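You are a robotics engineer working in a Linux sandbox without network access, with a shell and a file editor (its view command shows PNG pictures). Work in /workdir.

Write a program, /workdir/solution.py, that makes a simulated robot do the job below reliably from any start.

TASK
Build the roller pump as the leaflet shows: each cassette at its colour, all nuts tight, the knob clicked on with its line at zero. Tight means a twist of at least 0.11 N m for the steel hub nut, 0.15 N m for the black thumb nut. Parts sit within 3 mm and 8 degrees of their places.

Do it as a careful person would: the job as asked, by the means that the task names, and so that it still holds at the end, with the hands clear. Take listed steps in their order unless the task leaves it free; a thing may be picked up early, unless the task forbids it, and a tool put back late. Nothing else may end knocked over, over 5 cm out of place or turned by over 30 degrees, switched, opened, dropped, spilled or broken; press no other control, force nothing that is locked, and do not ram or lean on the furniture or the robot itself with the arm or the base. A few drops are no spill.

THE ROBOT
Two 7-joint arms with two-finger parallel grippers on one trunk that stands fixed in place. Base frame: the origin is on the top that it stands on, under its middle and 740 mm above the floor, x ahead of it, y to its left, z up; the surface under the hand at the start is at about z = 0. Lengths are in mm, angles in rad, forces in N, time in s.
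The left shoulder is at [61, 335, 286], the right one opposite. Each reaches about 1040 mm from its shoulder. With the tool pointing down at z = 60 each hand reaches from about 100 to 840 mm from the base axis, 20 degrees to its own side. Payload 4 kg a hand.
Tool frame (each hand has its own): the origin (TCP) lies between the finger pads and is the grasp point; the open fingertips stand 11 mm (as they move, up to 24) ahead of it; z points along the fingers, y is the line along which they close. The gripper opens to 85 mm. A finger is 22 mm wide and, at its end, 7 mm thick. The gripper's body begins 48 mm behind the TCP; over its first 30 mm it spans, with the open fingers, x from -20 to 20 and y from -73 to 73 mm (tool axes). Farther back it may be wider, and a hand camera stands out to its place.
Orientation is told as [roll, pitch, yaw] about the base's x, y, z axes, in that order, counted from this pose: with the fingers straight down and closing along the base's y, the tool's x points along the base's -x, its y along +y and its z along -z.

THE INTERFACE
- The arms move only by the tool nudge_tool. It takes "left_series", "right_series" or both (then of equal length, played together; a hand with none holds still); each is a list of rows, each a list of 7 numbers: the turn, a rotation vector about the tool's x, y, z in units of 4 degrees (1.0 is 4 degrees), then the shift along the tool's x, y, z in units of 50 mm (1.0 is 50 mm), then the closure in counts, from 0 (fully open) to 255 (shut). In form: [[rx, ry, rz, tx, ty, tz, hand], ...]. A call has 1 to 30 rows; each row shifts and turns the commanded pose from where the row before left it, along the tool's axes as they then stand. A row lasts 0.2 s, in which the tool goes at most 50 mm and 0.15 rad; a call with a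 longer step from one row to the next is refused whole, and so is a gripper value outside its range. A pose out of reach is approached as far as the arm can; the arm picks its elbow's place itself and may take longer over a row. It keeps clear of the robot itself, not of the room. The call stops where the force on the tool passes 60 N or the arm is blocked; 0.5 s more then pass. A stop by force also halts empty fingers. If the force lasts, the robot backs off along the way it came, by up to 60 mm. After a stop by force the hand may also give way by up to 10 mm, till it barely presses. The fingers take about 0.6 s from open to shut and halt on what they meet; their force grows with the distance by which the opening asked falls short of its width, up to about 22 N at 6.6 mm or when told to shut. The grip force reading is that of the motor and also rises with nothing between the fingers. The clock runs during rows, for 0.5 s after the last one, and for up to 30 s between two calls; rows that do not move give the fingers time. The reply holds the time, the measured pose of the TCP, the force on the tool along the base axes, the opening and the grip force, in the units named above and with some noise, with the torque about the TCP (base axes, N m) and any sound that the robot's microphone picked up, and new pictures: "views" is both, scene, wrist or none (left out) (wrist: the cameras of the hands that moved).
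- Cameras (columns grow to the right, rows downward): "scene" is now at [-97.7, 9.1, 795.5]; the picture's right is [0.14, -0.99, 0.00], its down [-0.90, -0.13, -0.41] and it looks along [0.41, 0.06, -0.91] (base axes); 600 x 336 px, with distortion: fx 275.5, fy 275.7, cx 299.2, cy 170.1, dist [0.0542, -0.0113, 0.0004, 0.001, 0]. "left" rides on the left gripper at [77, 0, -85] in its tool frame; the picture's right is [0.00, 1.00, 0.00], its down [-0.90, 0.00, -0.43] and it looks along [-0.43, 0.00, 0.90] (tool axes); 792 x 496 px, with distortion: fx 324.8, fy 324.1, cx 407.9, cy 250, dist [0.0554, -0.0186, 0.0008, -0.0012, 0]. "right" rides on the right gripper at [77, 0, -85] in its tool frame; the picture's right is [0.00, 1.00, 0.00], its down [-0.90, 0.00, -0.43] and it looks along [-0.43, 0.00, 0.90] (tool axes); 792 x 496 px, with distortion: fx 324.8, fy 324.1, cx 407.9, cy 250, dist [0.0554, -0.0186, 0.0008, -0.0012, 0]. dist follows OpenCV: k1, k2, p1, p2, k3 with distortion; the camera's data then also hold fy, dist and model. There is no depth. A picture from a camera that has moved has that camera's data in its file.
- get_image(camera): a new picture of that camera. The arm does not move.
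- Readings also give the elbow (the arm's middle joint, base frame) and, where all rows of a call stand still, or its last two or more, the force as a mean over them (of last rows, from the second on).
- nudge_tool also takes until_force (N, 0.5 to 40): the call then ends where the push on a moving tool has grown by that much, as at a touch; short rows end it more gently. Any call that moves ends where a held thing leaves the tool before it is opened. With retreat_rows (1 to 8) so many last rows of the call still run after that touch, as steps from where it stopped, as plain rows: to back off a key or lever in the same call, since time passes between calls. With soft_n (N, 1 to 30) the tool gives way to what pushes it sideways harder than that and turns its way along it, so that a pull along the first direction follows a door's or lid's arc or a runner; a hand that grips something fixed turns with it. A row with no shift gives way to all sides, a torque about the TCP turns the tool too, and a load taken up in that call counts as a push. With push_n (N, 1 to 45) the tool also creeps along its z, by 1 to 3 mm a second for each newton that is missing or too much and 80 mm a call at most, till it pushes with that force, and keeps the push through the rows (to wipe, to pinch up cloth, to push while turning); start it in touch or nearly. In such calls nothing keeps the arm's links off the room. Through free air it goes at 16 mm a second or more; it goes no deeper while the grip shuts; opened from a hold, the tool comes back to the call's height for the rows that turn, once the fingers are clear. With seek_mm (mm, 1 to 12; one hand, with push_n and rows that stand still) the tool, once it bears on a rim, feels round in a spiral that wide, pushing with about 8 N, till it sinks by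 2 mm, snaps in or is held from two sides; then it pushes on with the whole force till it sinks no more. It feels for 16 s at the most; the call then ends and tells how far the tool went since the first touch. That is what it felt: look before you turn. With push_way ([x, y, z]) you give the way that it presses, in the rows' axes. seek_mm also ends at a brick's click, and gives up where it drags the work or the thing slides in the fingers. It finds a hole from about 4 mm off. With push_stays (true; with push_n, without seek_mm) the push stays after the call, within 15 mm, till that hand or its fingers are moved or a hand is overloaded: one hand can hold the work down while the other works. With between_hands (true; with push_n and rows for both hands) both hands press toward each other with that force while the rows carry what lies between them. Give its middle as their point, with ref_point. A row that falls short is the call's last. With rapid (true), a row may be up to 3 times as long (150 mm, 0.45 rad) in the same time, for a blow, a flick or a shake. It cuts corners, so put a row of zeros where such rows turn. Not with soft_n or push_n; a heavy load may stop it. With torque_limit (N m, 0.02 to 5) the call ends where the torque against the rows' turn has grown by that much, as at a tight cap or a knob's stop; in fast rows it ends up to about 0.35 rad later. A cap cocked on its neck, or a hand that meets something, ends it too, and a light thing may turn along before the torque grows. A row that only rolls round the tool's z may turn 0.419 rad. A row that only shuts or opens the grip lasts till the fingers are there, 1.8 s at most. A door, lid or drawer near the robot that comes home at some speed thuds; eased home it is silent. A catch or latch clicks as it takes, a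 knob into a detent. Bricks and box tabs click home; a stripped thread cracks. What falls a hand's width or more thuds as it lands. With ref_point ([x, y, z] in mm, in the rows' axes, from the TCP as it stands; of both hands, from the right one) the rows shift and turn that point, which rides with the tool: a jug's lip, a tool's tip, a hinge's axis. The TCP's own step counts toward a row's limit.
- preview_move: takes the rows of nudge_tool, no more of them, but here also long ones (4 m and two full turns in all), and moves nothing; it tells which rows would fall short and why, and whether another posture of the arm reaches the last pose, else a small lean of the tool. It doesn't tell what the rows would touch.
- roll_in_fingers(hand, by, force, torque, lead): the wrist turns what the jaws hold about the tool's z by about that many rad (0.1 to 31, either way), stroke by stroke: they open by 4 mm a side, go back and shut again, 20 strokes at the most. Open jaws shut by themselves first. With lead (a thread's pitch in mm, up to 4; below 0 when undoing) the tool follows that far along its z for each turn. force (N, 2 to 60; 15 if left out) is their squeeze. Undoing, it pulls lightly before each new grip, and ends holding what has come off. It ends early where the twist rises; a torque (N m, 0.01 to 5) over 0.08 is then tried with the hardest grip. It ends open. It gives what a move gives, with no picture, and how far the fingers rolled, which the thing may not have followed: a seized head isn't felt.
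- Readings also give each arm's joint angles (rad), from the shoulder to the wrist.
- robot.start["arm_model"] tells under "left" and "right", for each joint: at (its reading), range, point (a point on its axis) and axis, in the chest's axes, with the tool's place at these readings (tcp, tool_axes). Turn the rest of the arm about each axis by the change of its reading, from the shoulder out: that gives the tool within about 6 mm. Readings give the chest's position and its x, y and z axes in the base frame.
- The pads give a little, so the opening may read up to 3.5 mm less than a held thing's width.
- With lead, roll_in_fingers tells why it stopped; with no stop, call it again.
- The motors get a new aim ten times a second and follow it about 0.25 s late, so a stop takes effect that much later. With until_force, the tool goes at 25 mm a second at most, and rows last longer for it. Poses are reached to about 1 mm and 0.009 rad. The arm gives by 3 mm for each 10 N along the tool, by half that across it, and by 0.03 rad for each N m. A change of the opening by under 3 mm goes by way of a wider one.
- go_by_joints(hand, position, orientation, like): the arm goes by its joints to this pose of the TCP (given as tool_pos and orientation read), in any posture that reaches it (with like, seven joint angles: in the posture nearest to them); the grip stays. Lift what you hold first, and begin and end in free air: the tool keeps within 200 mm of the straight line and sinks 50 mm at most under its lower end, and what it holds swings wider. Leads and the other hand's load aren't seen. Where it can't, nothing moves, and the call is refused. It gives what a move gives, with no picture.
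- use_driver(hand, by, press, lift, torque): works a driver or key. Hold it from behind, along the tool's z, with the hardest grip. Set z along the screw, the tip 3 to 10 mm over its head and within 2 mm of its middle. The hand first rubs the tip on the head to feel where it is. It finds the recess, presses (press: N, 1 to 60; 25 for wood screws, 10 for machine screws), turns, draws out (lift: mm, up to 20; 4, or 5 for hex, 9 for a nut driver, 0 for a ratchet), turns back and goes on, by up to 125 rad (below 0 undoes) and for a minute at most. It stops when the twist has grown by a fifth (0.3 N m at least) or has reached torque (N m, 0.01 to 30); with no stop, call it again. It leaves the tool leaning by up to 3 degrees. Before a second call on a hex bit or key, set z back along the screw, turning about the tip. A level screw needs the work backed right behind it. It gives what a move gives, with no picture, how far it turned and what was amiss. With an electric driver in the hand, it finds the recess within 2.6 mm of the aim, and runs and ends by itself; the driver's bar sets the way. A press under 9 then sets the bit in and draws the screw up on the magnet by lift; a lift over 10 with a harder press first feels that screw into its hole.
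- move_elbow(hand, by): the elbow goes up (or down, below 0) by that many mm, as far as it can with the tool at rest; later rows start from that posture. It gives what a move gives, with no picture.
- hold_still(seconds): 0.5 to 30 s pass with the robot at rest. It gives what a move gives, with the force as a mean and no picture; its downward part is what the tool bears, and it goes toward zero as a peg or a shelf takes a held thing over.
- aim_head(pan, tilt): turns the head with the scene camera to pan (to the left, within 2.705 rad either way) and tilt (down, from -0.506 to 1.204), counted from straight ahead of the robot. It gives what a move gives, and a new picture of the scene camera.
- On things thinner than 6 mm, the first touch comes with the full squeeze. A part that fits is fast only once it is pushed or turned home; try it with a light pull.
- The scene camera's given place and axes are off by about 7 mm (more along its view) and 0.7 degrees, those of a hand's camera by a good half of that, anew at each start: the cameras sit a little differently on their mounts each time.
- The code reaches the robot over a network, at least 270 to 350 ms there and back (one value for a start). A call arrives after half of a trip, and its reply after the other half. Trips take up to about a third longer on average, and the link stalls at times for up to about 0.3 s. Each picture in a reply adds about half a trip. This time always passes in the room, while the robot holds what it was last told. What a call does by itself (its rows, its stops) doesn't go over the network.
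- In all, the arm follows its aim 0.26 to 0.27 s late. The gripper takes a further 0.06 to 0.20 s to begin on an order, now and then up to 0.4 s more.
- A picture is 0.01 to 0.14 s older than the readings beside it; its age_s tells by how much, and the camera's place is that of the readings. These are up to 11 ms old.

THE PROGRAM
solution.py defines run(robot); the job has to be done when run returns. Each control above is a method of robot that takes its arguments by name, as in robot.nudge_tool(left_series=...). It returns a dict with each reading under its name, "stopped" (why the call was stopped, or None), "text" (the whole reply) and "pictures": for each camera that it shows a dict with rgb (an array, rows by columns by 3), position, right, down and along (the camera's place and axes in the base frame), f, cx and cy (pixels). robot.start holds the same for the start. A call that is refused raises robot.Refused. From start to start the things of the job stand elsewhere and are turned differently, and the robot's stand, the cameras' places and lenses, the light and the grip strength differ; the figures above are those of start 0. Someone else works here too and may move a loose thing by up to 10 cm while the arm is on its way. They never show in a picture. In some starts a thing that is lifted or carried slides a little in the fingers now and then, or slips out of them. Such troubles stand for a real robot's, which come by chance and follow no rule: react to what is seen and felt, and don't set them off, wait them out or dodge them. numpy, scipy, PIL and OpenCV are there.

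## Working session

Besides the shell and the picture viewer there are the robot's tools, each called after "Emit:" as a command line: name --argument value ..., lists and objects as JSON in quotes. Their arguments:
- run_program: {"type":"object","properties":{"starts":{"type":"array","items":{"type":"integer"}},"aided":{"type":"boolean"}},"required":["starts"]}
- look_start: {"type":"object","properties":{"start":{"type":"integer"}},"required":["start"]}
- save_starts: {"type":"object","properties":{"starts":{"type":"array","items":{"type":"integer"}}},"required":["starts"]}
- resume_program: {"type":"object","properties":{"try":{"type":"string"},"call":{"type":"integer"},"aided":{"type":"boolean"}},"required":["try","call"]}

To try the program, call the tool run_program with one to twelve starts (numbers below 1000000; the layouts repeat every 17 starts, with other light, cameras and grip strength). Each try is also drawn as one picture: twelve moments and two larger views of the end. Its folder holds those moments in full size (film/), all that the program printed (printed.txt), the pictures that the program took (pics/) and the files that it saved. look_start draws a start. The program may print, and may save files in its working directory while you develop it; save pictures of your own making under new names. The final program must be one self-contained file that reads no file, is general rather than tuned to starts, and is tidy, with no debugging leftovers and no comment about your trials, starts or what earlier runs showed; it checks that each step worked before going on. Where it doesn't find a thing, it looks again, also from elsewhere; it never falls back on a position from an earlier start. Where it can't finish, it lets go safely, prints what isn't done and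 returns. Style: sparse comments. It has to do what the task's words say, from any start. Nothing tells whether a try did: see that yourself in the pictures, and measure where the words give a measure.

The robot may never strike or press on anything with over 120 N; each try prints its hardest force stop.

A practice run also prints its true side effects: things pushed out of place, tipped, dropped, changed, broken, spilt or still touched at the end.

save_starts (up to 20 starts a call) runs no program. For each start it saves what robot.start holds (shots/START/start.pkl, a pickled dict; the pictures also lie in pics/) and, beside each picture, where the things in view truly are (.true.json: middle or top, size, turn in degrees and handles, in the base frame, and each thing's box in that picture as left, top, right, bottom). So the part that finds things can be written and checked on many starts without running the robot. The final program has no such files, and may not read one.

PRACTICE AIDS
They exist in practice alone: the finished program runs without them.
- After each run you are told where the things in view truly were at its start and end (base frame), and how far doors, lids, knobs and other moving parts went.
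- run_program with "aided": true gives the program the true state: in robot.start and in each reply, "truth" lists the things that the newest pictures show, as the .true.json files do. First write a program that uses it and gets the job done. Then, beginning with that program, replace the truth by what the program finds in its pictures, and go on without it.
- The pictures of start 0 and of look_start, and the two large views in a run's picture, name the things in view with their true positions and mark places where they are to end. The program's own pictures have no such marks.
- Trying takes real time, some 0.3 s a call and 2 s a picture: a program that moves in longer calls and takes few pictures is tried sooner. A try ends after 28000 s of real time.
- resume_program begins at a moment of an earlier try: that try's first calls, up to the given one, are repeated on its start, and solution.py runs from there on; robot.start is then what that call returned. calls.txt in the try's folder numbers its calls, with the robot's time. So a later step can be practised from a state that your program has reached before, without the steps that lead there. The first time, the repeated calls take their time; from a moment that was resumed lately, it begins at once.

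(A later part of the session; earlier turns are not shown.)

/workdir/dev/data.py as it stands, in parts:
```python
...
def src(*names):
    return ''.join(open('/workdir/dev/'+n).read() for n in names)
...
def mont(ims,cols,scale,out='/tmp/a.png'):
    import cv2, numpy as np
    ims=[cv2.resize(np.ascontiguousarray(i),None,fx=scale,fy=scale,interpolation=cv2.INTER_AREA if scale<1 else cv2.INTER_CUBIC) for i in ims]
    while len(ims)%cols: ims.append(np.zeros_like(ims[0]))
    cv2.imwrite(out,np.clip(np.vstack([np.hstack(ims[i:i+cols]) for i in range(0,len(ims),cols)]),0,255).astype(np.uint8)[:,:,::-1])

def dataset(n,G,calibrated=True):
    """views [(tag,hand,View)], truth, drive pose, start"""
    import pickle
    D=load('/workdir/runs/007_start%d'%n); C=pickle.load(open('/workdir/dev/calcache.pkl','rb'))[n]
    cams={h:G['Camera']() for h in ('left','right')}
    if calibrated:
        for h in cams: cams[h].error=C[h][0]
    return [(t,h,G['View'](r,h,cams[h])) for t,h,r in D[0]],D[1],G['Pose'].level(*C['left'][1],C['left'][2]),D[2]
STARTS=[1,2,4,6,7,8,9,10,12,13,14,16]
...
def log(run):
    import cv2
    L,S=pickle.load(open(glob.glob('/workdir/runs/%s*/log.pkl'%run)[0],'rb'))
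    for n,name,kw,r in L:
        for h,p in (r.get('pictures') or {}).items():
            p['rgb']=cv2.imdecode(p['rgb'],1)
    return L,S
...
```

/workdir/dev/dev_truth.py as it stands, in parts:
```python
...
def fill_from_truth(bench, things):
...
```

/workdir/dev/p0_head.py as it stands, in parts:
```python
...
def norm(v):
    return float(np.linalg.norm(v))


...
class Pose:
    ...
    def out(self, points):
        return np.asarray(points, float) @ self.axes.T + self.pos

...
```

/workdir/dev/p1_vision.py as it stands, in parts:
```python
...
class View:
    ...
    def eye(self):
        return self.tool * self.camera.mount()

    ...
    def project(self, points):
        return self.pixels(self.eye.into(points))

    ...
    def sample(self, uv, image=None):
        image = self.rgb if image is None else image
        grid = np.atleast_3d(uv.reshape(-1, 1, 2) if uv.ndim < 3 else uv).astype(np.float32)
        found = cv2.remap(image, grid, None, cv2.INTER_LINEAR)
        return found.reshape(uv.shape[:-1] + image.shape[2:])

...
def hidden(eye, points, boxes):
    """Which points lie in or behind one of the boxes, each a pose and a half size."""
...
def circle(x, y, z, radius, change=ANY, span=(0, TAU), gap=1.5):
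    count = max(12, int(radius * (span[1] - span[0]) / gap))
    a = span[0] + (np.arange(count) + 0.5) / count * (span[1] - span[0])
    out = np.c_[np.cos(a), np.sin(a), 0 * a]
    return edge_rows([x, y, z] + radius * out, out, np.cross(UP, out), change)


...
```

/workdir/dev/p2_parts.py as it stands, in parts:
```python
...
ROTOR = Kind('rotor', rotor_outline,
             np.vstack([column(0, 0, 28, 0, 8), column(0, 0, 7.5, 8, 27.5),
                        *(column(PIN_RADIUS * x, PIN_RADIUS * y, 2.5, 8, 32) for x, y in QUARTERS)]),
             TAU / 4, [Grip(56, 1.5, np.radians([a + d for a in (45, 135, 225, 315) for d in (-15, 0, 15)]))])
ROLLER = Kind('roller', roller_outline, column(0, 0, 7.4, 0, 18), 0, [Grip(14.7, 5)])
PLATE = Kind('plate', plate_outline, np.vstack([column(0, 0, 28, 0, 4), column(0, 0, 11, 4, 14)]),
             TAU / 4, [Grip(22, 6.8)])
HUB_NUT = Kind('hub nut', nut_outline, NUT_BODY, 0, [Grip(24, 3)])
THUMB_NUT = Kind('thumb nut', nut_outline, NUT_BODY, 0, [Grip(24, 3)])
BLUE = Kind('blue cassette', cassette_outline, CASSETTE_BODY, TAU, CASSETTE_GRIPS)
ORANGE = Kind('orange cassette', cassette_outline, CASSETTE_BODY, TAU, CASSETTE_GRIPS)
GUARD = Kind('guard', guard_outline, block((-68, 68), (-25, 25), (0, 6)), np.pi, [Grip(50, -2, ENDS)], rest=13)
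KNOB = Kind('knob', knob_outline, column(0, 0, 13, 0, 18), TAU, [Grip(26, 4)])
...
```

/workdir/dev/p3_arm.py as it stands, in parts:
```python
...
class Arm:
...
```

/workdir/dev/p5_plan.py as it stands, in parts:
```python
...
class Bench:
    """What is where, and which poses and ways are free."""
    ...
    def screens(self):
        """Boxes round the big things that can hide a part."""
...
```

```bash
cd /workdir/dev && cat p5_plan.py p6_job.py
```

```text
# ---------------------------------------------------------------- planning

HOVER = 105.0
SPREAD = 13.0
RELEASE = 6.0
LEANS = np.radians([12, -12, 24, -24, 36, -36, 48, -48])


class Bench:
    """What is where, and which poses and ways are free."""

    def __init__(self, arms):
        self.arms = arms
        self.steps = leaflet_steps()
        self.seats = sum(self.steps, [])
        self.loose = []
        self.drive = self.leaflet = self.rest = None
        self.rotor_turn = 0.0

    def other(self, arm):
        return self.arms[arm is self.arms[0]]

    def place_of(self, seat):
        turned = self.rotor_turn if seat.kind in (ROTOR, ROLLER, PLATE) else 0.0
        return self.drive * Pose.level(0, 0, 0, turned) * seat.pose

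    def obstacles(self, arm, without=None):
        """Points on everything that this arm must keep off, but for one part."""
        points = [TRUNK_BODY, arm.column, self.other(arm).column, self.other(arm).parked_links]
        fixed = [(self.drive, DRIVE_BODY), (self.leaflet, LEAFLET_BODY)]
        if not (without and without.kind is GUARD):
            fixed.append((self.rest, REST_BODY))
        points += [pose.out(body) for pose, body in fixed if pose]
        points += [part.pose.out(part.kind.body) for part in self.loose if part is not without]
        points += [self.place_of(seat).out(seat.kind.body) for seat in self.seats if seat.filled]
        return np.vstack(points)

    def screens(self):
        """Boxes round the big things that can hide a part."""
        boxes = [(Pose([0, 0, 22]), [50, 50, 24]), (Pose([-10, 0, 105]), [92, 26, 20]),
                 (Pose([-35, 0, 370]), [40, 24, 330])]
        boxes += [(Pose([*arm.shoulder[:2], 170]) * Pose.level(0, 0, 0, yaw), [47, 28, 175])
                  for arm in self.arms for yaw in (0, TAU / 6, TAU / 3)]
        if self.drive:
            boxes.append((self.drive * Pose([-17, 0, -30]), [76, 81, 31]))
        if self.leaflet:
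            boxes += [(self.leaflet * Pose([80, 0, 131], turn([0, np.pi / 6, 0])), [6, 213, 158]),
                      (self.leaflet * Pose([98, 0, 10]), [100, 213, 14])]
        return boxes

    def blind(self, arm, part, tool):
        """The share of the part's top that the camera cannot see from this pose."""
        eye = (tool * arm.camera.mount()).pos
        return hidden(eye, part.pose.out(part.kind.top), self.screens()).mean()

    def room(self, arm, tool, width, spread, points):
        """How well the hand fits at a pose and on its way there; below 0 it does not."""
        twist = arm.twist(tool)
        margins = [min(arm.spare_reach(tool), arm.spare_reach(tool.backed(HOVER))) / 2,
                   (np.pi - 0.5 - abs(twist - np.pi)) * 25]
        points = points[np.linalg.norm(points[:, :2] - tool.pos[:2], axis=1) < 420]
        for back, opening in ((0, width + spread), (0, width), (45, width + spread), (HOVER, width + spread)):
            if min(margins) < 0:
                break
            margins.append(clearance(tool.backed(back), opening, points) - 2)
        return min(*margins, 15) - 0.2 * abs(twist - np.pi) * (min(margins) > 1)

    def grasps(self, part, grips, leans):
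        """Ways to take a part, as (room, arm, grip, the tool in the part's frame)."""
        ways = []
        for arm in self.arms:
            points = self.obstacles(arm, part)
            for grip in grips:
                for tool in (grip.tool(turned, lean) for turned in grip.turns for lean in leans):
                    goal = part.pose * tool
                    room = self.room(arm, goal, grip.width, SPREAD, points)
                    if room >= 0:
                        blind = sum(self.blind(arm, part, goal.backed(back)) for back in (20, HOVER))
                        ways.append((room - 4 * blind, arm, grip, tool))
        return sorted(ways, key=lambda way: -way[0])

    def best_turn(self, arm, seat, width, tool):
        """The room at a seat, and the part's turn there that gives the most."""
        points, place = self.obstacles(arm), self.place_of(seat)
        turns = np.arange(0, TAU - 0.01, seat.kind.period or TAU / 24)
        if not seat.kind.period:
            turns = turns - yaw_and_lean(tool.axes)[0]
        rooms = [self.room(arm, place * Pose.level(0, 0, 0, t) * tool, width, RELEASE, points) for t in turns]
        return max(rooms), turns[np.argmax(rooms)]

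    def plans(self, part, seat):
        """Upright grasps with which the part can also be put on its seat, the best first."""
        found, known = [], {}
        for room, arm, grip, tool in self.grasps(part, part.kind.grips[:1], [0.0]):
            key = arm.name, round(yaw_and_lean(tool.axes)[0] % part.kind.period, 2) if part.kind.period else 0
            if key not in known:
                known[key] = self.best_turn(arm, seat, grip.width, tool)[0]
            if known[key] >= 0:
                away = norm(part.pose.pos - arm.shoulder)
                found.append((min(room, 10) + min(known[key], 6) + 0.1 * room - away / 150, arm, grip, tool))
        return sorted(found, key=lambda way: -way[0])

    def free_spots(self, arm, part, width, tool):
        """Poses where a held part can be set down and taken again upright, the nearest first."""
        points = self.obstacles(arm, part)
        low = points[points[:, 2] < 200, :2]
        spots = [np.array([x, y + self.drive.pos[1]]) for x in range(150, 500, 25) for y in range(-450, 451, 25)]
        for spot in sorted(spots, key=lambda s: norm(s - part.pose.pos[:2]))[:300]:
            if np.linalg.norm(low - spot, axis=1).min() < part.kind.radius + 45:
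                continue
            if not 275 < min(norm(spot - a.shoulder[:2]) for a in self.arms) < 600:
                continue
            for turned in np.radians([0, 30, -30, 60, -60, 90, -90, 135, -135, 180]):
                pose = Pose.level(*spot, 0, part.pose.yaw + turned)
                if self.room(arm, pose * tool, width, SPREAD, points) > 7:
                    yield pose
                    break

    def route(self, arm, goal, part=None):
        """Stops of a free way to goal, for a hand that may carry a part."""
        points, start = self.obstacles(arm, part), arm.pose
        load = part.kind.radius if part else 0.0
        width = arm.width
        need = min(22, *(clearance(pose, width, points, load) - 3 for pose in (start, goal)))

        def lifted(pose, z):
            return pose.raised(max(0.0, z - pose.pos[2]))

        ways = [[goal]] + [[lifted(start, z), lifted(goal, z), goal] for z in (195, 260, 350)]
        for z in (195, 350):
            for azimuth in range(-100, 101, 25):
                for radius in (230, 320, 420):
                    via = arm.at(azimuth, radius, z, np.degrees(arm.twist(start) + arm.twist(goal)) / 2)
                    ways.append([lifted(start, z), via, lifted(goal, z), goal])
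        best = -np.inf, None
        for way in sorted(ways, key=lambda w: sum(norm(a.pos - b.pos) for a, b in zip([start] + w, w))):
            way = [b for a, b in zip([start] + way, way) if norm(a.pos - b.pos) > 1 or b is goal]
            least = np.inf
            for pose in arm.track(way, step=30):
                least = min(least, clearance(pose, width, points, load) - need, arm.spare_reach(pose) + 6)
                if least <= best[0]:
                    break
            if least >= 0:
                return way
            if least > best[0]:
                best = least, way
        if best[0] + need < 4:
            raise Trouble(f'no free way for the {arm.name} hand')
        return best[1]


# ---------------------------------------------------------------- the job

def fit_level(views, outline, pose, spread=3.0, reaches=(5, 3, 2, 1.5)):
    """Shifts and turns a level pose until the outline lies on the edges; also gives the share that does."""
    def moved(x):
        return pose * Pose.level(x[0], x[1], 0, x[2])
    x, share = fit_outline(views, outline, lambda x, view: view.eye.inverse() * moved(x),
                           np.zeros(3), [spread, spread, spread / 30], reaches)
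    return moved(x), share


def fit_held(view, kind, held, spread, reaches=(5, 3, 2, 1.5)):
    """The same for a pose in the tool frame: shifts, a swing between the pads, a turn about its own axis."""
    def moved(x):
        return Pose(held.pos + x[:3], turn([0, x[3], 0]) @ held.axes @ about_z(x[4]))
    x, share = fit_outline([view], kind.outline, lambda x, view: view.camera.mount().inverse() * moved(x),
                           np.zeros(5), spread, reaches)
    return moved(x), share


class Job:
    def __init__(self, robot):
        self.robot = robot
        self.arms = [Arm(robot, 'left'), Arm(robot, 'right')]
        self.bench = Bench(self.arms)

    def go(self, arm, goal, part=None):
        self.park(self.bench.other(arm))
        arm.move(*self.bench.route(arm, goal, part), step=35 if part else 45)
        arm.lift_elbow()

    def park(self, arm):
        if norm(arm.pose.pos - arm.parking.pos) > 15:
            arm.aim_jaws(85)
            arm.move(*self.bench.route(arm, arm.parking))
            arm.lift_elbow()

    def calibrate(self, arm, far_views):
        """Finds the camera's error on its mount from the drive's marks, seen from three sides."""
        bench, views = self.bench, []
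        middle = Pose(bench.drive.out([-2, 0, 0]), attitude(0))
        for twist in np.radians([250, 160, 70]):
            axes = attitude(arm.azimuth(middle) - twist)
            self.go(arm, Pose(middle.pos - axes @ [-40, 0, 92], axes))
            views.append(arm.look())
        x = np.zeros(9)

        def pose_in(x, view):
            return (view.tool * arm.camera.mount(x[:6])).inverse() * bench.drive * Pose.level(x[6], x[7], 0, x[8])

        for some, reaches in ((views, [16, 14, 8, 4, 2, 2]), (views + far_views, [5, 3, 2, 2])):
            x, share = fit_outline(some, lambda eye: MARK_OUTLINE, pose_in, x, [6] * 3 + [0.02] * 3 + [5, 5, 0.03], reaches)
        arm.camera.error = x[:6]
        bench.drive = bench.drive * Pose.level(x[6], x[7], 0, x[8])
        dbg('calibrated', arm.name, x, share, bench.drive.pos)  #D

    def sight(self, arm, part):
        """Corrects the pose of a part on the table by a new picture."""
        view, screens = arm.look(), self.bench.screens()
        if self.bench.blind(arm, part, view.tool) > 0.5:
            return

        def outline(eye):
            edges = part.kind.outline(eye)
            return edges[~hidden(view.eye.pos, part.pose.out(edges[:, :3]), screens)]

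        pose, share = fit_level([view], outline, part.pose)
        dbg('sight', pose.pos, np.degrees(pose.yaw), share)  #D
        if share < 0.5:
            raise Trouble(f'the {part.kind.name} is not where it was')
        part.pose = pose

    def pick(self, arm, part, grip, tool):
        """Takes a part; gives its pose in the tool frame."""
        kind = part.kind
        arm.aim_jaws(grip.width + SPREAD)
        self.go(arm, (part.pose * tool).backed(HOVER))
        self.sight(arm, part)
        arm.move((part.pose * tool).backed(kind.height - grip.tips + 9))
        self.sight(arm, part)
        goal = part.pose * tool
        if arm.feel(goal, 6, step=5):
            raise Trouble(f'the fingers met something at the {kind.name}')
        dbg('down', arm.pose.into(goal.pos))  #D
        arm.settle(goal, 0.8, 2)
        arm.jaws(0)
        view = arm.look()
        held = view.tool.inverse() * part.pose
        dbg('shut', arm.width, held.pos, arm.force)  #D
        if abs(arm.width - grip.width) > 3:
            raise Trouble(f'the {kind.name} was not gripped')
        held, share = fit_held(view, kind, held, [1.5, 1.5, 0.1, 0.002, 0.05])
        dbg('held', held.pos, share)  #D
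        arm.move(arm.pose.raised(12), arm.pose.raised(12).backed(HOVER - 12), step=25)
        return held

    def bring_out(self, part):
        """Takes a part with a leaning hand and sets it down where an upright one can take it."""
        bench = self.bench
        ways = bench.grasps(part, part.kind.grips, [0.0, *LEANS])
        ways.sort(key=lambda w: 6 * norm(yaw_and_lean(w[3].axes)[1]) - w[0] + 3 * (w[2] is not part.kind.grips[0])
                  + norm(part.pose.pos - w[1].shoulder) / 150)
        for _, arm, grip, tool in ways[:25]:
            goal = part.pose * tool
            spot = next(bench.free_spots(arm, part, grip.width, tool), None)
            if spot is None:
                continue
            self.park(bench.other(arm))
            ok = arm.can_follow([*bench.route(arm, goal.backed(HOVER)), goal])
            dbg('way', arm.name, _, grip.width, np.degrees(yaw_and_lean(goal.axes)[1]), np.degrees(arm.twist(goal)), spot.pos, ok)  #D
            if ok:
                held = self.pick(arm, part, grip, tool)
                self.set_down(arm, part, held, spot)
                return
        raise Trouble(f'no hand can take the {part.kind.name}')

    def set_down(self, arm, part, held, spot):
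        goal, width = spot * held.inverse(), arm.width
        self.go(arm, goal.raised(8).backed(60), part)
        arm.move(goal.raised(8))
        arm.feel(goal.raised(-4), 3, step=2.5)
        dbg('set down', arm.pose.pos - goal.pos)  #D
        part.pose = Pose.level(*(arm.pose * held).pos[:2], 0, spot.yaw)
        arm.jaws(width + SPREAD)
        arm.move(arm.pose.backed(HOVER))

    def find_drive(self, view):
        bench = self.bench
        pose, share = fit_level([view], lambda eye: MARK_OUTLINE, bench.drive, 1.5)
        dbg('drive', (bench.drive.inverse() * pose).pos, np.degrees(pose.yaw), share)  #D
        bench.drive = pose
        if bench.seats[0].filled and not bench.steps[2][0].filled:
            place = bench.place_of(bench.seats[0])
            pose, share = fit_level([view], ROTOR.outline, place, 1.0)
            dbg('rotor', (bench.drive.inverse() * pose).pos, np.degrees((bench.drive.inverse() * pose).yaw), share)  #D
            bench.rotor_turn = (bench.drive.inverse() * pose).yaw

    def place(self, arm, part, held, seat):
        bench, kind, width = self.bench, part.kind, arm.width
        turned = Pose.level(0, 0, 0, bench.best_turn(arm, seat, width, held.inverse())[1])
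        self.go(arm, (bench.place_of(seat) * turned * held.inverse()).raised(max(seat.entry, POST_TOP - seat.pose.pos[2]) + 25), part)
        view = arm.look()
        now, share = fit_held(view, kind, held, [2, 1, 2, 0.05, 0.05])
        dbg('in hand', now.pos - held.pos, turn_of(now.axes @ held.axes.T), share)  #D
        now, share = fit_held(view, kind, held, [2, 1, 0.1, 0.002, 0.05])
        dbg('in hand, z kept', now.pos - held.pos, share)  #D
        held = now
        self.find_drive(view)
        goal = bench.place_of(seat) * turned * held.inverse()
        arm.move(goal.raised(seat.entry + 12))
        dbg('above', arm.pose.pos - goal.pos)  #D
        arm.move(goal.raised(seat.entry + 3))
        dbg('above', arm.pose.pos - goal.pos)  #D
        arm.settle(goal.raised(seat.entry + 3))
        arm.look()  #D
        dbg('settled', arm.pose.pos - goal.pos, turn_of(arm.pose.axes @ goal.axes.T))  #D
        touched = arm.feel(goal.raised(-3), 4, step=3)
        dbg('felt', touched, arm.pose.pos - goal.pos, arm.force)  #D
        for _ in range(2):
            if arm.pose.pos[2] - goal.pos[2] < 1.5 or seat.torque:
                break
            arm.play(arm.still(2), push_n=20 if kind is KNOB else 9, seek_mm=3)
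            dbg('sought', arm.pose.pos - goal.pos, arm.force)  #D
        if seat.torque:
            self.screw(arm, seat, goal)
        else:
            arm.play(arm.still(8), push_n=20 if kind is KNOB else 8)
            dbg('pushed', arm.pose.pos - goal.pos, arm.force)  #D
            arm.look()  #D
            arm.jaws(width + RELEASE)
        arm.move(goal.raised(90))
        arm.look()
        seat.filled = True
        bench.loose.remove(part)

    def screw(self, arm, seat, goal):
        arm.look()  #D
        arm.play([[0, 0, 3, 0, 0, 0, arm.closure]] * 8, push_n=4)
        dbg('started', arm.pose.pos - goal.pos, arm.force)  #D
        for _ in range(8):
            arm.note(self.robot.roll_in_fingers(hand=arm.name, by=12.5, force=15, torque=seat.torque, lead=1.0))
            arm.aim_jaws(arm.width)
            dbg('rolled', arm.pose.pos - goal.pos, arm.force, arm.width)  #D
            stopped = arm.reply['stopped']
            arm.look()  #D
            if stopped:
                break

    def mount(self, seat):
        bench = self.bench
        for _ in range(4):
            options = [(plan, part) for part in bench.loose if part.kind is seat.kind for plan in bench.plans(part, seat)[:3]]
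            for (_, arm, grip, tool), part in sorted(options, key=lambda option: -option[0][0]):
                goal = part.pose * tool
                self.park(bench.other(arm))
                ok = arm.can_follow([*bench.route(arm, goal.backed(HOVER)), goal])
                dbg('plan', seat.kind.name, part.pose.pos, arm.name, _, np.degrees(arm.twist(goal)), ok)  #D
                if ok:
                    self.place(arm, part, self.pick(arm, part, grip, tool), seat)
                    return
            self.bring_out(next(part for part in bench.loose if part.kind is seat.kind))
        raise Trouble(f'the {seat.kind.name} is not in place')
```

```bash
cd /workdir/dev && cat dev_truth.py dev_tail.py x1.py x2.py data.py t_plan.py mock.py
```

```text
KIND_OF = {'pump rotor': ROTOR, 'pump roller': ROLLER, 'rotor plate': PLATE, 'blue hose cassette': BLUE,
           'orange hose cassette': ORANGE, 'pump guard': GUARD, 'steel hub nut': HUB_NUT,
           'black thumb nut': THUMB_NUT, 'speed knob': KNOB}


def truth_pose(t):
    n = t['name']
    P = Pose.level(*t['centre'][:2], t['foot_top_z'][0], np.radians(t['yaw']))
    if 'cassette' in n: return P * Pose([17, 0, 0])
    if n == 'speed knob': return P * Pose.level(0, 0, 0, np.pi / 2)
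    if n == 'leaflet': return P * Pose.level(0, 0, 0, np.pi / 2) * Pose([-98, 0, 0])
    if n == 'pump drive': return P * Pose.level(0, 0, 0, np.pi / 2) * Pose([17.02, 0.05, DECK])
    return P


def fill_from_truth(bench, things):
    bench.loose = []
    for t in things:
        n = t['name']
        if n in KIND_OF: bench.loose.append(Part(KIND_OF[n], truth_pose(t)))
        elif n == 'leaflet': bench.leaflet = truth_pose(t)
        elif n == 'pump drive': bench.drive = truth_pose(t)
        elif n == 'guard rest': bench.rest = truth_pose(t)


import pickle, time, traceback
np.set_printoptions(precision=2, suppress=True, linewidth=200)
LOG, STATE = [], dict(calls=0, t=0.0, tag='')
KINDS = {k.name: k for k in KIND_OF.values()}


def dbg(*a):
    STATE['tag'] = str(a[0])
    print('[%d %.0f]' % (STATE['calls'], STATE['t']), *(('%.2f' % x) if isinstance(x, (float, np.floating)) else x for x in a), flush=True)


class Recorder:
    def __init__(self, robot):
        self._r, self.start, self.Refused = robot, robot.start, robot.Refused

    def __getattr__(self, name):
        def call(**kw):
            STATE['calls'] += 1
            r = getattr(self._r, name)(**kw)
            STATE['t'] = r.get('t', STATE['t'])
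            odd = [l for l in r['text'].split('\n') if l and not l.startswith(('t:', 'left_', 'right_', 'chest', 'head', 'left joints', 'right joints', 'every row')) and 'picture' not in l[:30]]
            if odd: print('   <%d %s>' % (STATE['calls'], name), ' | '.join(odd)[:600], flush=True)
            keep = {k: v for k, v in r.items() if k != 'text'}
            if r.get('pictures'):
                keep['pictures'] = {h: {**p, 'rgb': cv2.imencode('.jpg', p['rgb'], [1, 97, cv2.IMWRITE_JPEG_SAMPLING_FACTOR, cv2.IMWRITE_JPEG_SAMPLING_FACTOR_444])[1]} for h, p in r['pictures'].items()}
            LOG.append((STATE['calls'], name, kw, keep))
            return r
        return call


def pk(p): return None if p is None else (p.pos, p.axes)
def up(p): return None if p is None else Pose(*p)


def snapshot(job):
    b = job.bench
    return dict(calls=STATE['calls'], cams=[(a.camera.error, a.camera.biases, a.closure) for a in job.arms], drive=pk(b.drive),
                leaflet=pk(b.leaflet), rest=pk(b.rest), turn=b.rotor_turn, filled=[s.filled for s in b.seats],
                loose=[(p.kind.name, pk(p.pose)) for p in b.loose])


def restore(job, s):
    b = job.bench
    STATE['calls'] = s['calls']
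    for a, (e, bi, c) in zip(job.arms, s['cams']): a.camera.error, a.camera.biases, a.closure = e, bi, c
    b.drive, b.leaflet, b.rest, b.rotor_turn = up(s['drive']), up(s['leaflet']), up(s['rest']), s['turn']
    for seat, f in zip(b.seats, s['filled']): seat.filled = f
    b.loose = [Part(KINDS[n], up(p)) for n, p in s['loose']]


SNAPS = []


def checkpoint(job, name):
    SNAPS.append((name, snapshot(job)))
    dbg('CHECKPOINT', name)


def truth_survey(job):
    things = {}
    def note(r):
        for t in r['truth']: things[(t['name'], tuple(t['centre']))] = t
    note(job.robot.start)
    for a in job.arms:
        if a.pose.pos[2] < 315: a.move(Pose([a.pose.pos[0] - 20, a.pose.pos[1], 325], a.pose.axes))
    far = {}
    for a, poses in zip(job.arms, ([(-10, 420, 30), (-60, 270, 180), (0, 290, 180)], [(-10, 400, 30), (-45, 290, 180), (10, 290, 180), (60, 270, 180)])):
        for az, r, tw in poses:
            a.move(a.at(az, r, 315, tw)); far.setdefault(a.name, []).append(a.look()); note(a.reply)
    fill_from_truth(job.bench, things.values())
    for a in job.arms[::-1]: job.calibrate(a, far[a.name])


def run(robot):
    robot = Recorder(robot)
    try:
        experiment(robot)
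    except Exception:
        traceback.print_exc()
        print(traceback.format_exc())
    pickle.dump((LOG, SNAPS), open('log.pkl', 'wb'))


def resume(robot, run, name):
    import glob
    snaps = dict(pickle.load(open(glob.glob('/workdir/runs/%s*/log.pkl' % run)[0], 'rb'))[1])
    job = Job.__new__(Job)
    if 'arm_model' not in robot.start:
        robot.start = {**robot.start, 'arm_model': pickle.load(open('/workdir/shots/0/start.pkl', 'rb'))['arm_model']}
    job.__init__(robot)
    restore(job, snaps[name])
    return job

def experiment(robot):
    job = Job(robot)
    truth_survey(job)
    b = job.bench
    a = job.arms[0]
    # leaning views and touches for the height of the marks
    mid = b.drive.out([-2, 0, 0])
    for lean in ((0.45, 0), (-0.45, 0), (0, -0.4)):
        axes = attitude(a.azimuth(Pose(mid, attitude(0))) - np.radians(100), lean)
        job.go(a, Pose(mid - axes @ [-40, 0, 120], axes)); a.look(); dbg('leaning view')
    a.jaws(0)
    for spot in (b.drive.out([-60, 30, 0]), b.drive.out([-130, 100, -DECK])):
        P = Pose(spot + 24 * UP, attitude(-np.pi))
        job.go(a, P.raised(70)); a.move(P.raised(6)); a.feel(P.raised(-5), 2.5, 1.0); a.play(a.still(3)); dbg('touch', a.pose.pos, a.force, a.width)
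        a.move(P.raised(70))
    checkpoint(job, 'surveyed')
    for i, seat in enumerate(b.seats):
        job.mount(seat)
        checkpoint(job, 'seat %d' % i)
def experiment(robot):
    job = resume(robot, '008', 'seat 3')
    b = job.bench
    b.drive.pos[2] = DECK
    for a in job.arms: a.camera.error[2] += 0.8
    for i, seat in enumerate(b.seats):
        if seat.filled: continue
        job.mount(seat)
        checkpoint(job, 'seat %d' % i)
import pickle, glob, sys
def src(*names):
    return ''.join(open('/workdir/dev/'+n).read() for n in names)
def load(path):
    d=pickle.load(open(path+'/log.pkl','rb')); return d
def mont(ims,cols,scale,out='/tmp/a.png'):
    import cv2, numpy as np
    ims=[cv2.resize(np.ascontiguousarray(i),None,fx=scale,fy=scale,interpolation=cv2.INTER_AREA if scale<1 else cv2.INTER_CUBIC) for i in ims]
    while len(ims)%cols: ims.append(np.zeros_like(ims[0]))
    cv2.imwrite(out,np.clip(np.vstack([np.hstack(ims[i:i+cols]) for i in range(0,len(ims),cols)]),0,255).astype(np.uint8)[:,:,::-1])

def dataset(n,G,calibrated=True):
    """views [(tag,hand,View)], truth, drive pose, start"""
    import pickle
    D=load('/workdir/runs/007_start%d'%n); C=pickle.load(open('/workdir/dev/calcache.pkl','rb'))[n]
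    cams={h:G['Camera']() for h in ('left','right')}
    if calibrated:
        for h in cams: cams[h].error=C[h][0]
    return [(t,h,G['View'](r,h,cams[h])) for t,h,r in D[0]],D[1],G['Pose'].level(*C['left'][1],C['left'][2]),D[2]
STARTS=[1,2,4,6,7,8,9,10,12,13,14,16]
def draw(v,pts,col=(255,0,0),im=None,s=1):
    import cv2,numpy as np
    im=np.ascontiguousarray(v.rgb.astype(np.uint8)) if im is None else im
    for u in v.project(pts): cv2.circle(im,(int(round((u[0]+.5)*s-.5)),int(round((u[1]+.5)*s-.5))),1 if s==1 else 1,col,-1)
    return im

def log(run):
    import cv2
    L,S=pickle.load(open(glob.glob('/workdir/runs/%s*/log.pkl'%run)[0],'rb'))
    for n,name,kw,r in L:
        for h,p in (r.get('pictures') or {}).items():
            p['rgb']=cv2.imdecode(p['rgb'],1)
    return L,S
def pics(L): return {n:(h,r) for n,name,kw,r in L for h in (r.get('pictures') or {})}
from data import *
import json,time
exec(src('p0_head.py','p1_vision.py','p2_parts.py','p3_arm.py','p5_plan.py','dev_truth.py'))
def layout(i):
    if i in STARTS:
        D=load('../runs/007_start%d'%i); return D[1],D[2]
    T={}
    for c in ('scene','left','right'):
        for t in json.load(open(f'../shots/{i}/pics/000_{c}.true.json'))['things']: T[(t['name'],tuple(t['centre']))]=t
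    return list(T.values()),pickle.load(open(f'../shots/{i}/start.pkl','rb'))
if __name__=='__main__':
  L={}
  for i in range(17):
    T,s=layout(i); L[i]=T
    class R: start=s
    arms=[Arm(R,'left'),Arm(R,'right')]
    b=Bench(arms); fill_from_truth(b,T); out=[]; t0=time.time()
    for seat in b.seats:
        c=[(b.plans(p,seat),p) for p in b.loose if p.kind is seat.kind]
        if not c: out.append('MISSING'); continue
        pl,p=max(c,key=lambda c:c[0][0][0] if c[0] else -99)
        if pl: out.append('%s%.0f'%(pl[0][1].name[0].upper(),pl[0][0]))
        else:
            g=b.grasps(p,p.kind.grips,[0.0,*LEANS])
            d=[]
            for a in arms:
                ga=[w for w in g if w[1] is a]
                if ga:
                    w=max(ga,key=lambda w:w[0]-8*norm(yaw_and_lean(w[3].axes)[1])); d.append('%s n%d room%.0f lean%.0f w%d'%(a.name[0],len(ga),w[0],np.degrees(norm(yaw_and_lean(w[3].axes)[1])),w[2].width))
            out.append('[%s %s %s]'%(p.kind.name,p.pose.pos[:2].round(),d))
        b.loose.remove(p); seat.filled=True
    print(i,' '.join(out),'%.1fs'%(time.time()-t0),flush=True)
  pickle.dump(L,open('layouts.pkl','wb'))
"""Kinematic dry run of solution.py with blind fits."""
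import sys,pickle,numpy as np,time
from data import *
G={}; exec(open('/workdir/solution.py').read(),G); globals().update({k:v for k,v in G.items() if k in('Pose','turn','FLIP','Rotation','tool_pose','norm','CAM_AXES','wrap','yaw_and_lean')})
from t_plan import layout
i=int(sys.argv[1]); T,S=layout(i); S=dict(S); S['truth']=T
class Robot:
    class Refused(Exception): pass
    start=S
    def __init__(s):
        s.P={h:tool_pose(S,h) for h in('left','right')}; s.w={h:85. for h in s.P}; s.t=0; s.q={h:S[h+'_joint angles'][6] for h in s.P}
    def az(s,h):
        p=s.P[h].backed(310).pos-[60,330*(1 if h=='left' else -1),0]; return np.arctan2(p[1],p[0])
    def reply(s,pics=()):
        r=dict(stopped=None,text='',t=s.t,truth=T,pictures={})
        for h,P in s.P.items():
            r.update({h+'_tool_pos':P.pos.tolist(),h+'_orientation':Rotation.from_matrix(P.axes@FLIP).as_euler('xyz').tolist(),h+'_width':s.w[h],h+'_force':[0,0,0],h+'_wrist_torque':[0,0,0],h+'_joint angles':[0]*6+[s.q[h]],h+'_elbow':[60,330*(1 if h=='left' else -1),700]})
        for h in pics:
            A=s.P[h].axes@CAM_AXES; r['pictures'][h]={**S['pictures'][h],'right':A[:,0],'down':A[:,1],'along':A[:,2]}
        return r
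    def nudge_tool(s,views=None,**kw):
        hs=[]
        for h in s.P:
            rows=kw.get(h+'_series')
            if not rows: continue
            hs.append(h); assert len(rows)<=30
            for r in rows:
                v=np.radians(4)*np.array(r[:3]); d=50*np.array(r[3:6]); assert norm(d)<=50 and (norm(v)<=.15 or not any(r[:2]+r[3:6])),r
                t0=s.az(h)-yaw_and_lean(s.P[h].axes)[0]
                s.P[h]=s.P[h]*Pose(d,turn(v)); s.t+=.2; s.w[h]=85-r[6]/3 if r[6]<255 else Robot.hold
                s.q[h]+=(1 if h=='left' else -1)*wrap(s.az(h)-yaw_and_lean(s.P[h].axes)[0]-t0)
                if abs(s.q[h])>3.3: print('TWIST',h,s.q[h])
        s.t+=.85
        return s.reply(hs if views else ())
    def preview_move(s,**kw): return dict(text='every row is in reach')
    def roll_in_fingers(s,hand,**kw): s.w[hand]=32; return {**s.reply(),'stopped':'tight'}
    def move_elbow(s,**kw): return s.reply()
    hold=0
G['fit_outline']=lambda V,o,p,start,sp,re:(np.array(start,float),1.0)
pick=G['Job'].pick
def p2(self,arm,part,grip,tool): Robot.hold=grip.width; return pick(self,arm,part,grip,tool)
G['Job'].pick=p2
import os; os.chdir('/tmp'); t0=time.time(); G['run'](Robot()); print('cpu',time.time()-t0)
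```

```bash
cd /workdir/dev && cat > v1.py <<'E'
from data import *
exec(src('p0_head.py','p1_vision.py','p2_parts.py','p3_arm.py','p5_plan.py','dev_truth.py'))
n=int(sys.argv[1])
V,T,dr,S=dataset(n,globals())
print([(t,h) for t,h,v in V])
for t in T: print(t['name'],np.round(t['centre']),t['yaw'])
mont([v.rgb for t,h,v in V[:7]]+[V[7][2].rgb,V[10][2].rgb],3,0.8)
E
python v1.py 1; ls ../runs; ls ../shots; nproc
```

```text
[('survey', 'left'), ('survey', 'left'), ('survey', 'left'), ('survey', 'right'), ('survey', 'right'), ('survey', 'right'), ('survey', 'right'), ('cal', 'right'), ('cal', 'right'), ('cal', 'right'), ('cal', 'left'), ('cal', 'left'), ('cal', 'left')]
pump rotor [153. 150.  16.] -70.0
pump roller [339. 161.   9.] 99.0
pump roller [367. 197.   9.] -90.0
rotor plate [259.  88.   7.] 123.0
blue hose cassette [ 199. -208.   18.] 160.0
orange hose cassette [ -10. -206.   18.] -35.0
pump guard [ 301. -234.   16.] -83.0
steel hub nut [345.  73.   7.] -25.0
black thumb nut [ 226. -330.    7.] 168.0
black thumb nut [ 384. -436.    7.] -100.0
speed knob [393. 336.   9.] -11.0
leaflet [ 535. -101.  133.] -103.0
pump drive [273. -50.  54.] -90.0
guard rest [ 301. -234.    7.] -83.0
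pump roller [167.  65.   9.] 126.0
pump roller [ 89. 234.   9.] -67.0
002_start3
003_start0
004_start0
005_start13
005_start6
006_start0
007_start1
007_start10
007_start12
007_start13
007_start14
007_start16
007_start2
007_start4
007_start6
007_start7
007_start8
007_start9
008_start0
009_start0
0
1
10
11
12
13
14
15
16
2
3
4
5
6
7
8
9
2
```

View /tmp/a.png

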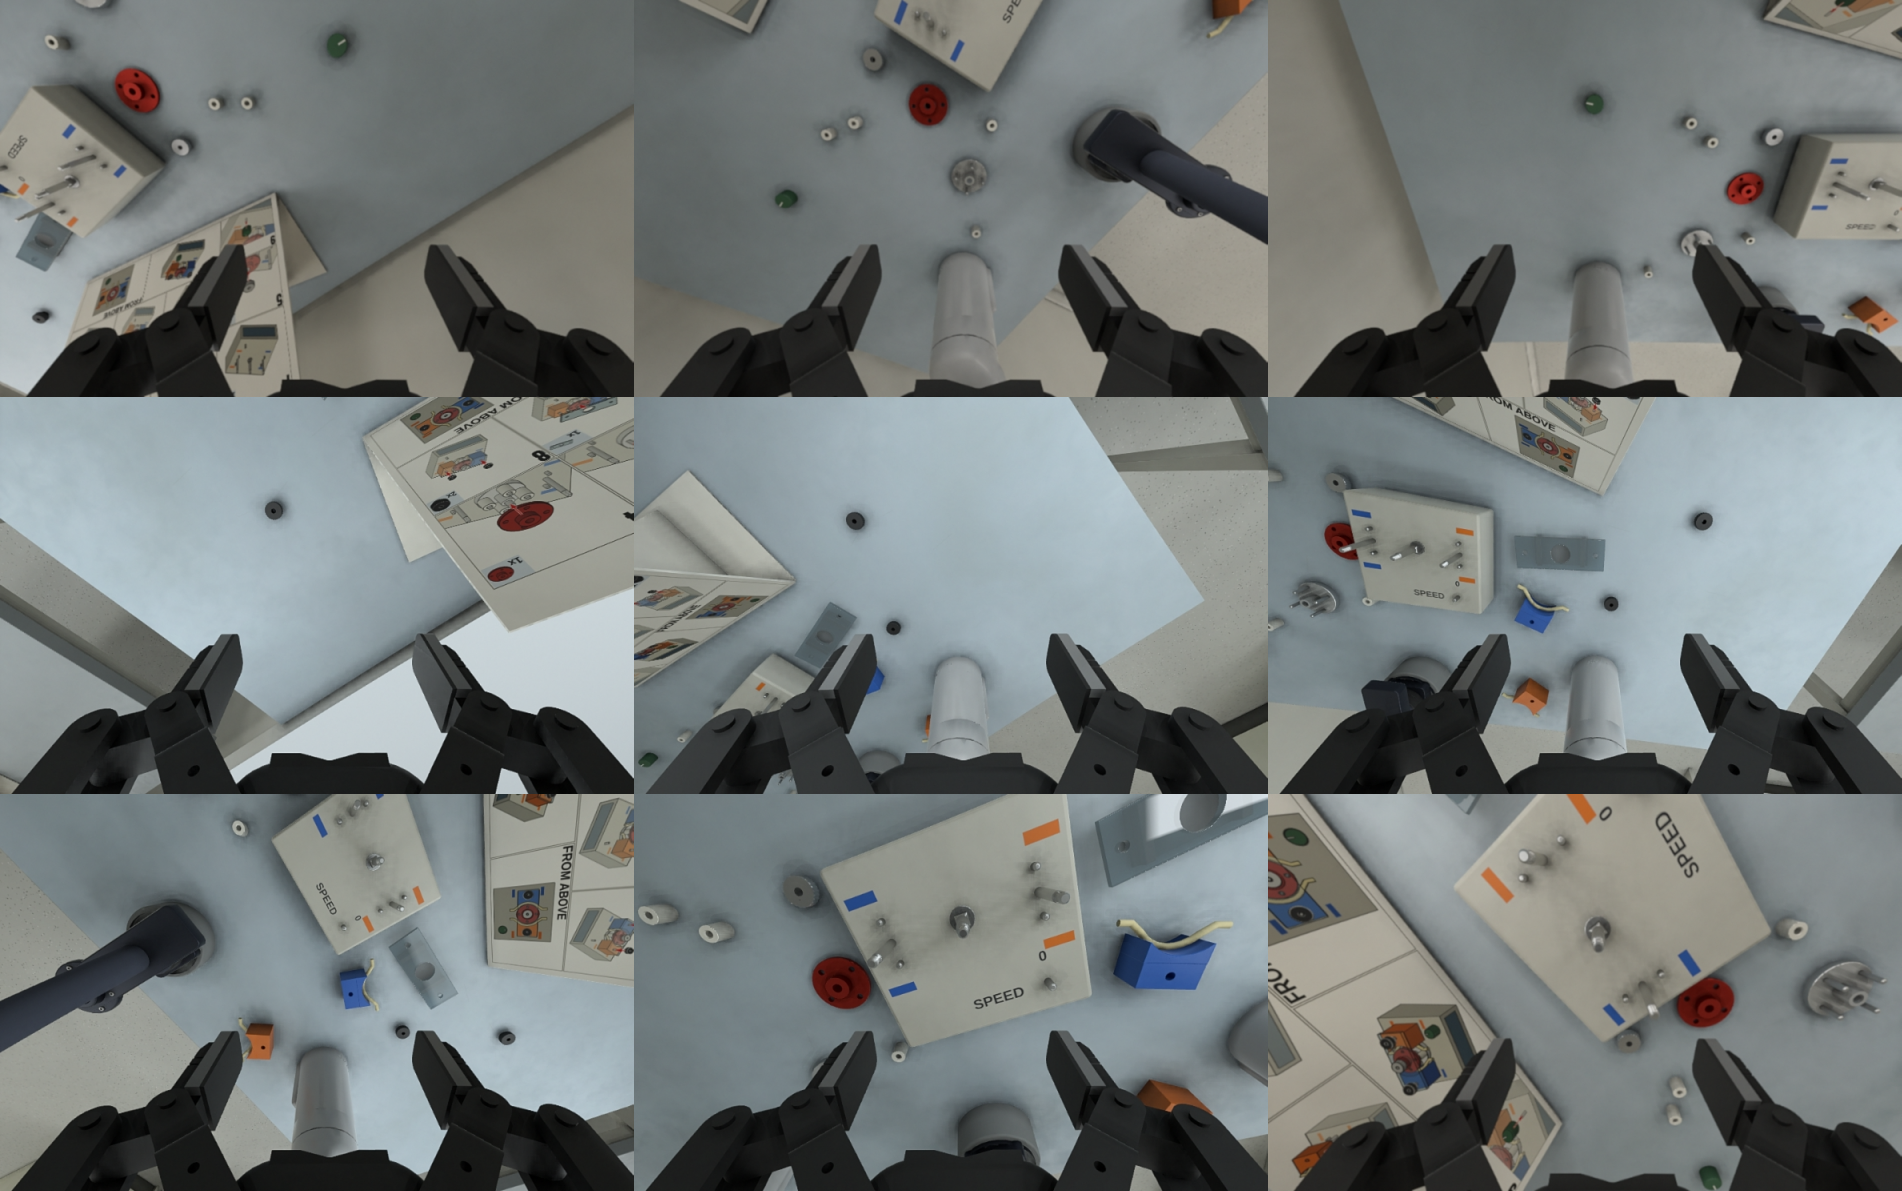

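```bash
cd /workdir/dev && cat > c1.py <<'E'
from data import *
exec(src('p0_head.py','p1_vision.py','p2_parts.py','p3_arm.py','p5_plan.py','dev_truth.py'))
np.set_printoptions(precision=2,suppress=True,linewidth=200)
FACE={ROTOR:circle(0,0,8,14)[:,:3],ROLLER:circle(0,0,18,5)[:,:3],PLATE:circle(0,0,4,16)[:,:3],HUB_NUT:circle(0,0,14,8)[:,:3],THUMB_NUT:circle(0,0,14,8)[:,:3],KNOB:circle(0,0,18,8)[:,:3],BLUE:circle(-3,0,36,10)[:,:3],ORANGE:circle(-3,0,36,10)[:,:3],GUARD:circle(0,0,6,20)[:,:3]}
R={}
for n in STARTS:
    V,T,dr,S=dataset(n,globals())
    class Rb: start=S
    b=Bench([Arm(Rb,'left'),Arm(Rb,'right')]); fill_from_truth(b,T); sc=b.screens()
    print(n,'drive',b.drive.pos[:2].round(),'leaflet',b.leaflet.pos[:2].round(),np.degrees(b.leaflet.yaw).round(),end=' ')
    tabs=[]
    for t,h,v in V:
        g=np.stack(np.meshgrid(np.arange(0,600,10.),np.arange(-600,500,10.),[0.]),-1).reshape(-1,3)
        uv=v.project(g); ok=(v.sample(uv,v.clear)>.99)&~hidden(v.eye.pos,g,sc)
        tab=np.median(np.log(v.sample(uv[ok])+10),0); tabs.append(tab)
        for p in b.loose:
            P=p.pose.out(FACE[p.kind]); uv=v.project(P)
            if (v.sample(uv,v.clear)<.99).any() or hidden(v.eye.pos,P,sc).any() or norm(v.eye.pos-p.pose.pos)>650: continue
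            c=np.median(np.log(v.sample(uv)+10),0)
            ring=p.pose.out(circle(0,0,0,p.kind.radius+25)[:,:3]); uv=v.project(ring); ok=(v.sample(uv,v.clear)>.99)&~hidden(v.eye.pos,ring,sc)
            if ok.sum()<5: continue
            loc=np.median(np.log(v.sample(uv[ok])+10),0)
            d=c-tab; e=c-loc
            R.setdefault(p.kind.name,[]).append([d.mean(),d[0]-d[1],d[2]-d[1],e.mean(),e[0]-e[1],e[2]-e[1],n,id(p)%100000])
    tabs=np.array(tabs); print('table r-g',(tabs[:,0]-tabs[:,1])[[0,1,2,3,4,5,6]],'b-g',(tabs[:,2]-tabs[:,1])[[0,3]], 'nviews',[sum(1 for r in R[k.name] if r[7]==id(p)%100000 and r[6]==n) for p in b.loose for k in [p.kind] if k.name in R])
for k,r in R.items():
    r=np.array(r); print(k,len(r))
    for q in (0,5,50,95,100): print('   ',q,np.percentile(r[:,:6],q,axis=0))
for n in STARTS:
    print(n,[ (k[0],np.percentile([r[3] for r in R[k] if r[6]==n and r[7]==i],[0,50,100]).round(2).tolist()) for k in ('hub nut','thumb nut') for i in {r[7] for r in R[k] if r[6]==n}])
E
python c1.py
```

```text
1 drive [290. -50.] leaflet [440. -79.] -13.0 table r-g [-0.04 -0.05 -0.04 -0.09 -0.09 -0.09 -0.08] b-g [0.   0.03] nviews [4, 7, 6, 6, 7, 2, 4, 7, 4, 5, 3, 9, 3]
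2 drive [ 340. -200.] leaflet [ 478. -354.] 14.0 table r-g [-0.08 -0.08 -0.07 -0.08 -0.08 -0.08 -0.08] b-g [0.01 0.04] nviews [6, 5, 4, 6, 6, 7, 8, 6, 7, 4, 3, 4, 5]
4 drive [ 290. -150.] leaflet [440. -91.] -11.0 table r-g [-0.06 -0.06 -0.05 -0.05 -0.04 -0.03 -0.03] b-g [-0.02  0.  ] nviews [4, 6, 3, 9, 5, 6, 7, 5, 7, 4, 5, 3, 7]
6 drive [ 290. -150.] leaflet [ 407. -209.] -2.0 table r-g [-0.05 -0.06 -0.05 -0.16 -0.16 -0.15 -0.16] b-g [-0.    0.08] nviews [2, 5, 3, 6, 6, 9, 5, 2, 4, 5, 3, 4, 3]
7 drive [340.   0.] leaflet [449. 105.] -1.0 table r-g [-0.05 -0.05 -0.05 -0.03 -0.04 -0.03 -0.03] b-g [0.06 0.05] nviews [3, 3, 4, 5, 4, 6, 4, 4, 5, 4, 5, 2, 3]
8 drive [290. -50.] leaflet [ 426. -106.] 17.0 table r-g [ 0.02  0.02  0.03 -0.05 -0.05 -0.04 -0.04] b-g [-0.02 -0.02] nviews [7, 3, 5, 3, 7, 5, 4, 6, 5, 5, 5, 8, 2]
9 drive [ 340. -200.] leaflet [ 469. -212.] 13.0 table r-g [-0.05 -0.05 -0.05 -0.05 -0.05 -0.05 -0.05] b-g [0.01 0.03] nviews [5, 10, 5, 4, 3, 6, 5, 6, 6, 3, 4, 4, 3]
10 drive [ 340. -200.] leaflet [ 496. -153.] -8.0 table r-g [-0.02 -0.02 -0.02 -0.04 -0.04 -0.04 -0.04] b-g [-0.03  0.  ] nviews [3, 9, 9, 5, 7, 4, 4, 5, 7, 3, 4, 1, 6]
12 drive [ 340. -100.] leaflet [505. -61.] -10.0 table r-g [-0.03 -0.03 -0.02 -0.06 -0.06 -0.06 -0.06] b-g [-0.01  0.01] nviews [2, 6, 4, 6, 6, 4, 5, 4, 7, 4, 4, 2, 1]
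13 drive [240.   0.] leaflet [356. -36.] -2.0 table r-g [-0.06 -0.07 -0.06 -0.08 -0.08 -0.07 -0.07] b-g [0.01 0.04] nviews [8, 4, 4, 6, 4, 5, 4, 5, 6, 6, 4, 4, 2]
14 drive [ 340. -100.] leaflet [ 452. -143.] 1.0 table r-g [-0.06 -0.06 -0.06 -0.05 -0.05 -0.05 -0.05] b-g [0.06 0.06] nviews [2, 5, 7, 7, 5, 4, 4, 4, 5, 4, 8, 7, 3]
16 drive [ 340. -200.] leaflet [ 458. -219.] -2.0 table r-g [-0.11 -0.11 -0.11 -0.02 -0.01 -0.03 -0.02] b-g [0.07 0.03] nviews [4, 9, 6, 8, 6, 7, 3, 3, 5, 5, 5, 3, 1]
roller 260
    0 [-0.07  0.04 -0.1   0.08  0.03 -0.09]
    5 [ 0.07  0.05 -0.09  0.17  0.06 -0.08]
    50 [ 0.23  0.06 -0.07  0.23  0.07 -0.07]
    95 [ 0.32  0.07 -0.06  0.28  0.08 -0.06]
    100 [ 0.38  0.08 -0.05  0.45  0.08 -0.05]
plate 69
    0 [-1.59  1.04 -0.28 -1.34  1.04 -0.27]
    5 [-1.32  1.07 -0.25 -1.28  1.07 -0.25]
    50 [-1.11  1.19 -0.21 -1.1   1.2  -0.21]
    95 [-0.48  1.25 -0.16 -0.64  1.25 -0.17]
    100 [-0.38  1.26 -0.16 -0.55  1.26 -0.16]
hub nut 74
    0 [-0.46  0.03 -0.1  -0.33  0.04 -0.09]
    5 [-0.33  0.04 -0.08 -0.26  0.04 -0.08]
    50 [-0.15  0.06 -0.07 -0.13  0.06 -0.06]
    95 [ 0.46  0.07 -0.01  0.44  0.07 -0.01]
    100 [0.5  0.09 0.01 0.48 0.09 0.01]
knob 38
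    0 [-0.8  -0.32 -0.31 -0.73 -0.32 -0.31]
    5 [-0.79 -0.32 -0.31 -0.72 -0.31 -0.3 ]
    50 [-0.72 -0.27 -0.28 -0.68 -0.26 -0.28]
    95 [-0.58 -0.21 -0.23 -0.56 -0.21 -0.22]
    100 [-0.53 -0.2  -0.21 -0.54 -0.2  -0.21]
rotor 50
    0 [-1.03  0.03 -0.07 -1.05  0.03 -0.06]
    5 [-0.44  0.04 -0.07 -0.37  0.05 -0.06]
    50 [-0.21  0.05 -0.05 -0.19  0.06 -0.05]
    95 [ 0.23  0.06 -0.02  0.24  0.07 -0.02]
    100 [ 0.36  0.07 -0.02  0.28  0.07 -0.02]
thumb nut 96
    0 [-1.2   0.   -0.04 -1.17  0.02 -0.04]
    5 [-1.15  0.03 -0.04 -1.11  0.04 -0.04]
    50 [-0.77  0.05 -0.03 -0.87  0.05 -0.03]
    95 [-0.54  0.06 -0.02 -0.73  0.06 -0.02]
    100 [-0.31  0.06 -0.01 -0.67  0.06  0.04]
guard 58
    0 [-0.57 -0.07 -0.03 -0.54 -0.07 -0.02]
    5 [-0.53 -0.05 -0.02 -0.53 -0.05 -0.02]
    50 [-0.36 -0.03  0.   -0.45 -0.03 -0.  ]
    95 [-0.04  0.01  0.01 -0.19  0.01  0.01]
    100 [ 0.07  0.02  0.03 -0.15  0.02  0.04]
blue cassette 72
    0 [-0.66 -0.49  0.28 -0.61 -0.46  0.32]
    5 [-0.56 -0.45  0.33 -0.56 -0.45  0.34]
    50 [-0.34 -0.28  0.43 -0.41 -0.28  0.44]
    95 [-0.15 -0.17  0.52 -0.29 -0.17  0.52]
    100 [-0.13 -0.13  0.52 -0.21 -0.13  0.53]
orange cassette 44
    0 [-1.39  0.06 -0.87 -1.52  0.06 -0.87]
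    5 [-0.58  0.45 -0.85 -0.52  0.45 -0.85]
    50 [-0.3   0.57 -0.56 -0.37  0.58 -0.56]
    95 [-0.1   0.65 -0.42 -0.22  0.65 -0.41]
    100 [-0.07  0.67 -0.05 -0.21  0.67 -0.05]
1 [('h', [-0.33, -0.21, 0.2]), ('t', [-0.98, -0.87, -0.67]), ('t', [-1.17, -0.93, -0.8])]
2 [('h', [-0.24, -0.16, 0.44]), ('t', [-1.09, -0.9, -0.8]), ('t', [-0.99, -0.91, -0.85])]
4 [('h', [-0.21, -0.06, 0.48]), ('t', [-1.04, -0.8, -0.75]), ('t', [-1.1, -0.88, -0.82])]
6 [('h', [-0.18, -0.05, 0.29]), ('t', [-1.07, -0.89, -0.78]), ('t', [-1.1, -0.9, -0.7])]
7 [('h', [-0.25, -0.11, 0.31]), ('t', [-1.11, -0.87, -0.76]), ('t', [-1.16, -0.89, -0.77])]
8 [('h', [-0.31, -0.15, 0.04]), ('t', [-1.06, -0.98, -0.74]), ('t', [-1.13, -0.86, -0.81])]
9 [('h', [-0.27, -0.12, 0.34]), ('t', [-1.0, -0.91, -0.87]), ('t', [-0.95, -0.77, -0.75])]
10 [('h', [-0.29, -0.15, 0.45]), ('t', [-1.05, -0.87, -0.85]), ('t', [-0.87, -0.83, -0.77])]
12 [('h', [-0.24, -0.18, 0.3]), ('t', [-1.0, -0.9, -0.71]), ('t', [-0.97, -0.92, -0.72])]
13 [('h', [-0.2, -0.15, -0.1]), ('t', [-1.14, -0.93, -0.75]), ('t', [-1.14, -0.9, -0.8])]
14 [('h', [-0.14, 0.05, 0.2]), ('t', [-1.05, -0.89, -0.75]), ('t', [-1.04, -0.8, -0.67])]
16 [('h', [-0.24, -0.13, 0.41]), ('t', [-1.05, -0.89, -0.82]), ('t', [-0.91, -0.83, -0.82])]
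```

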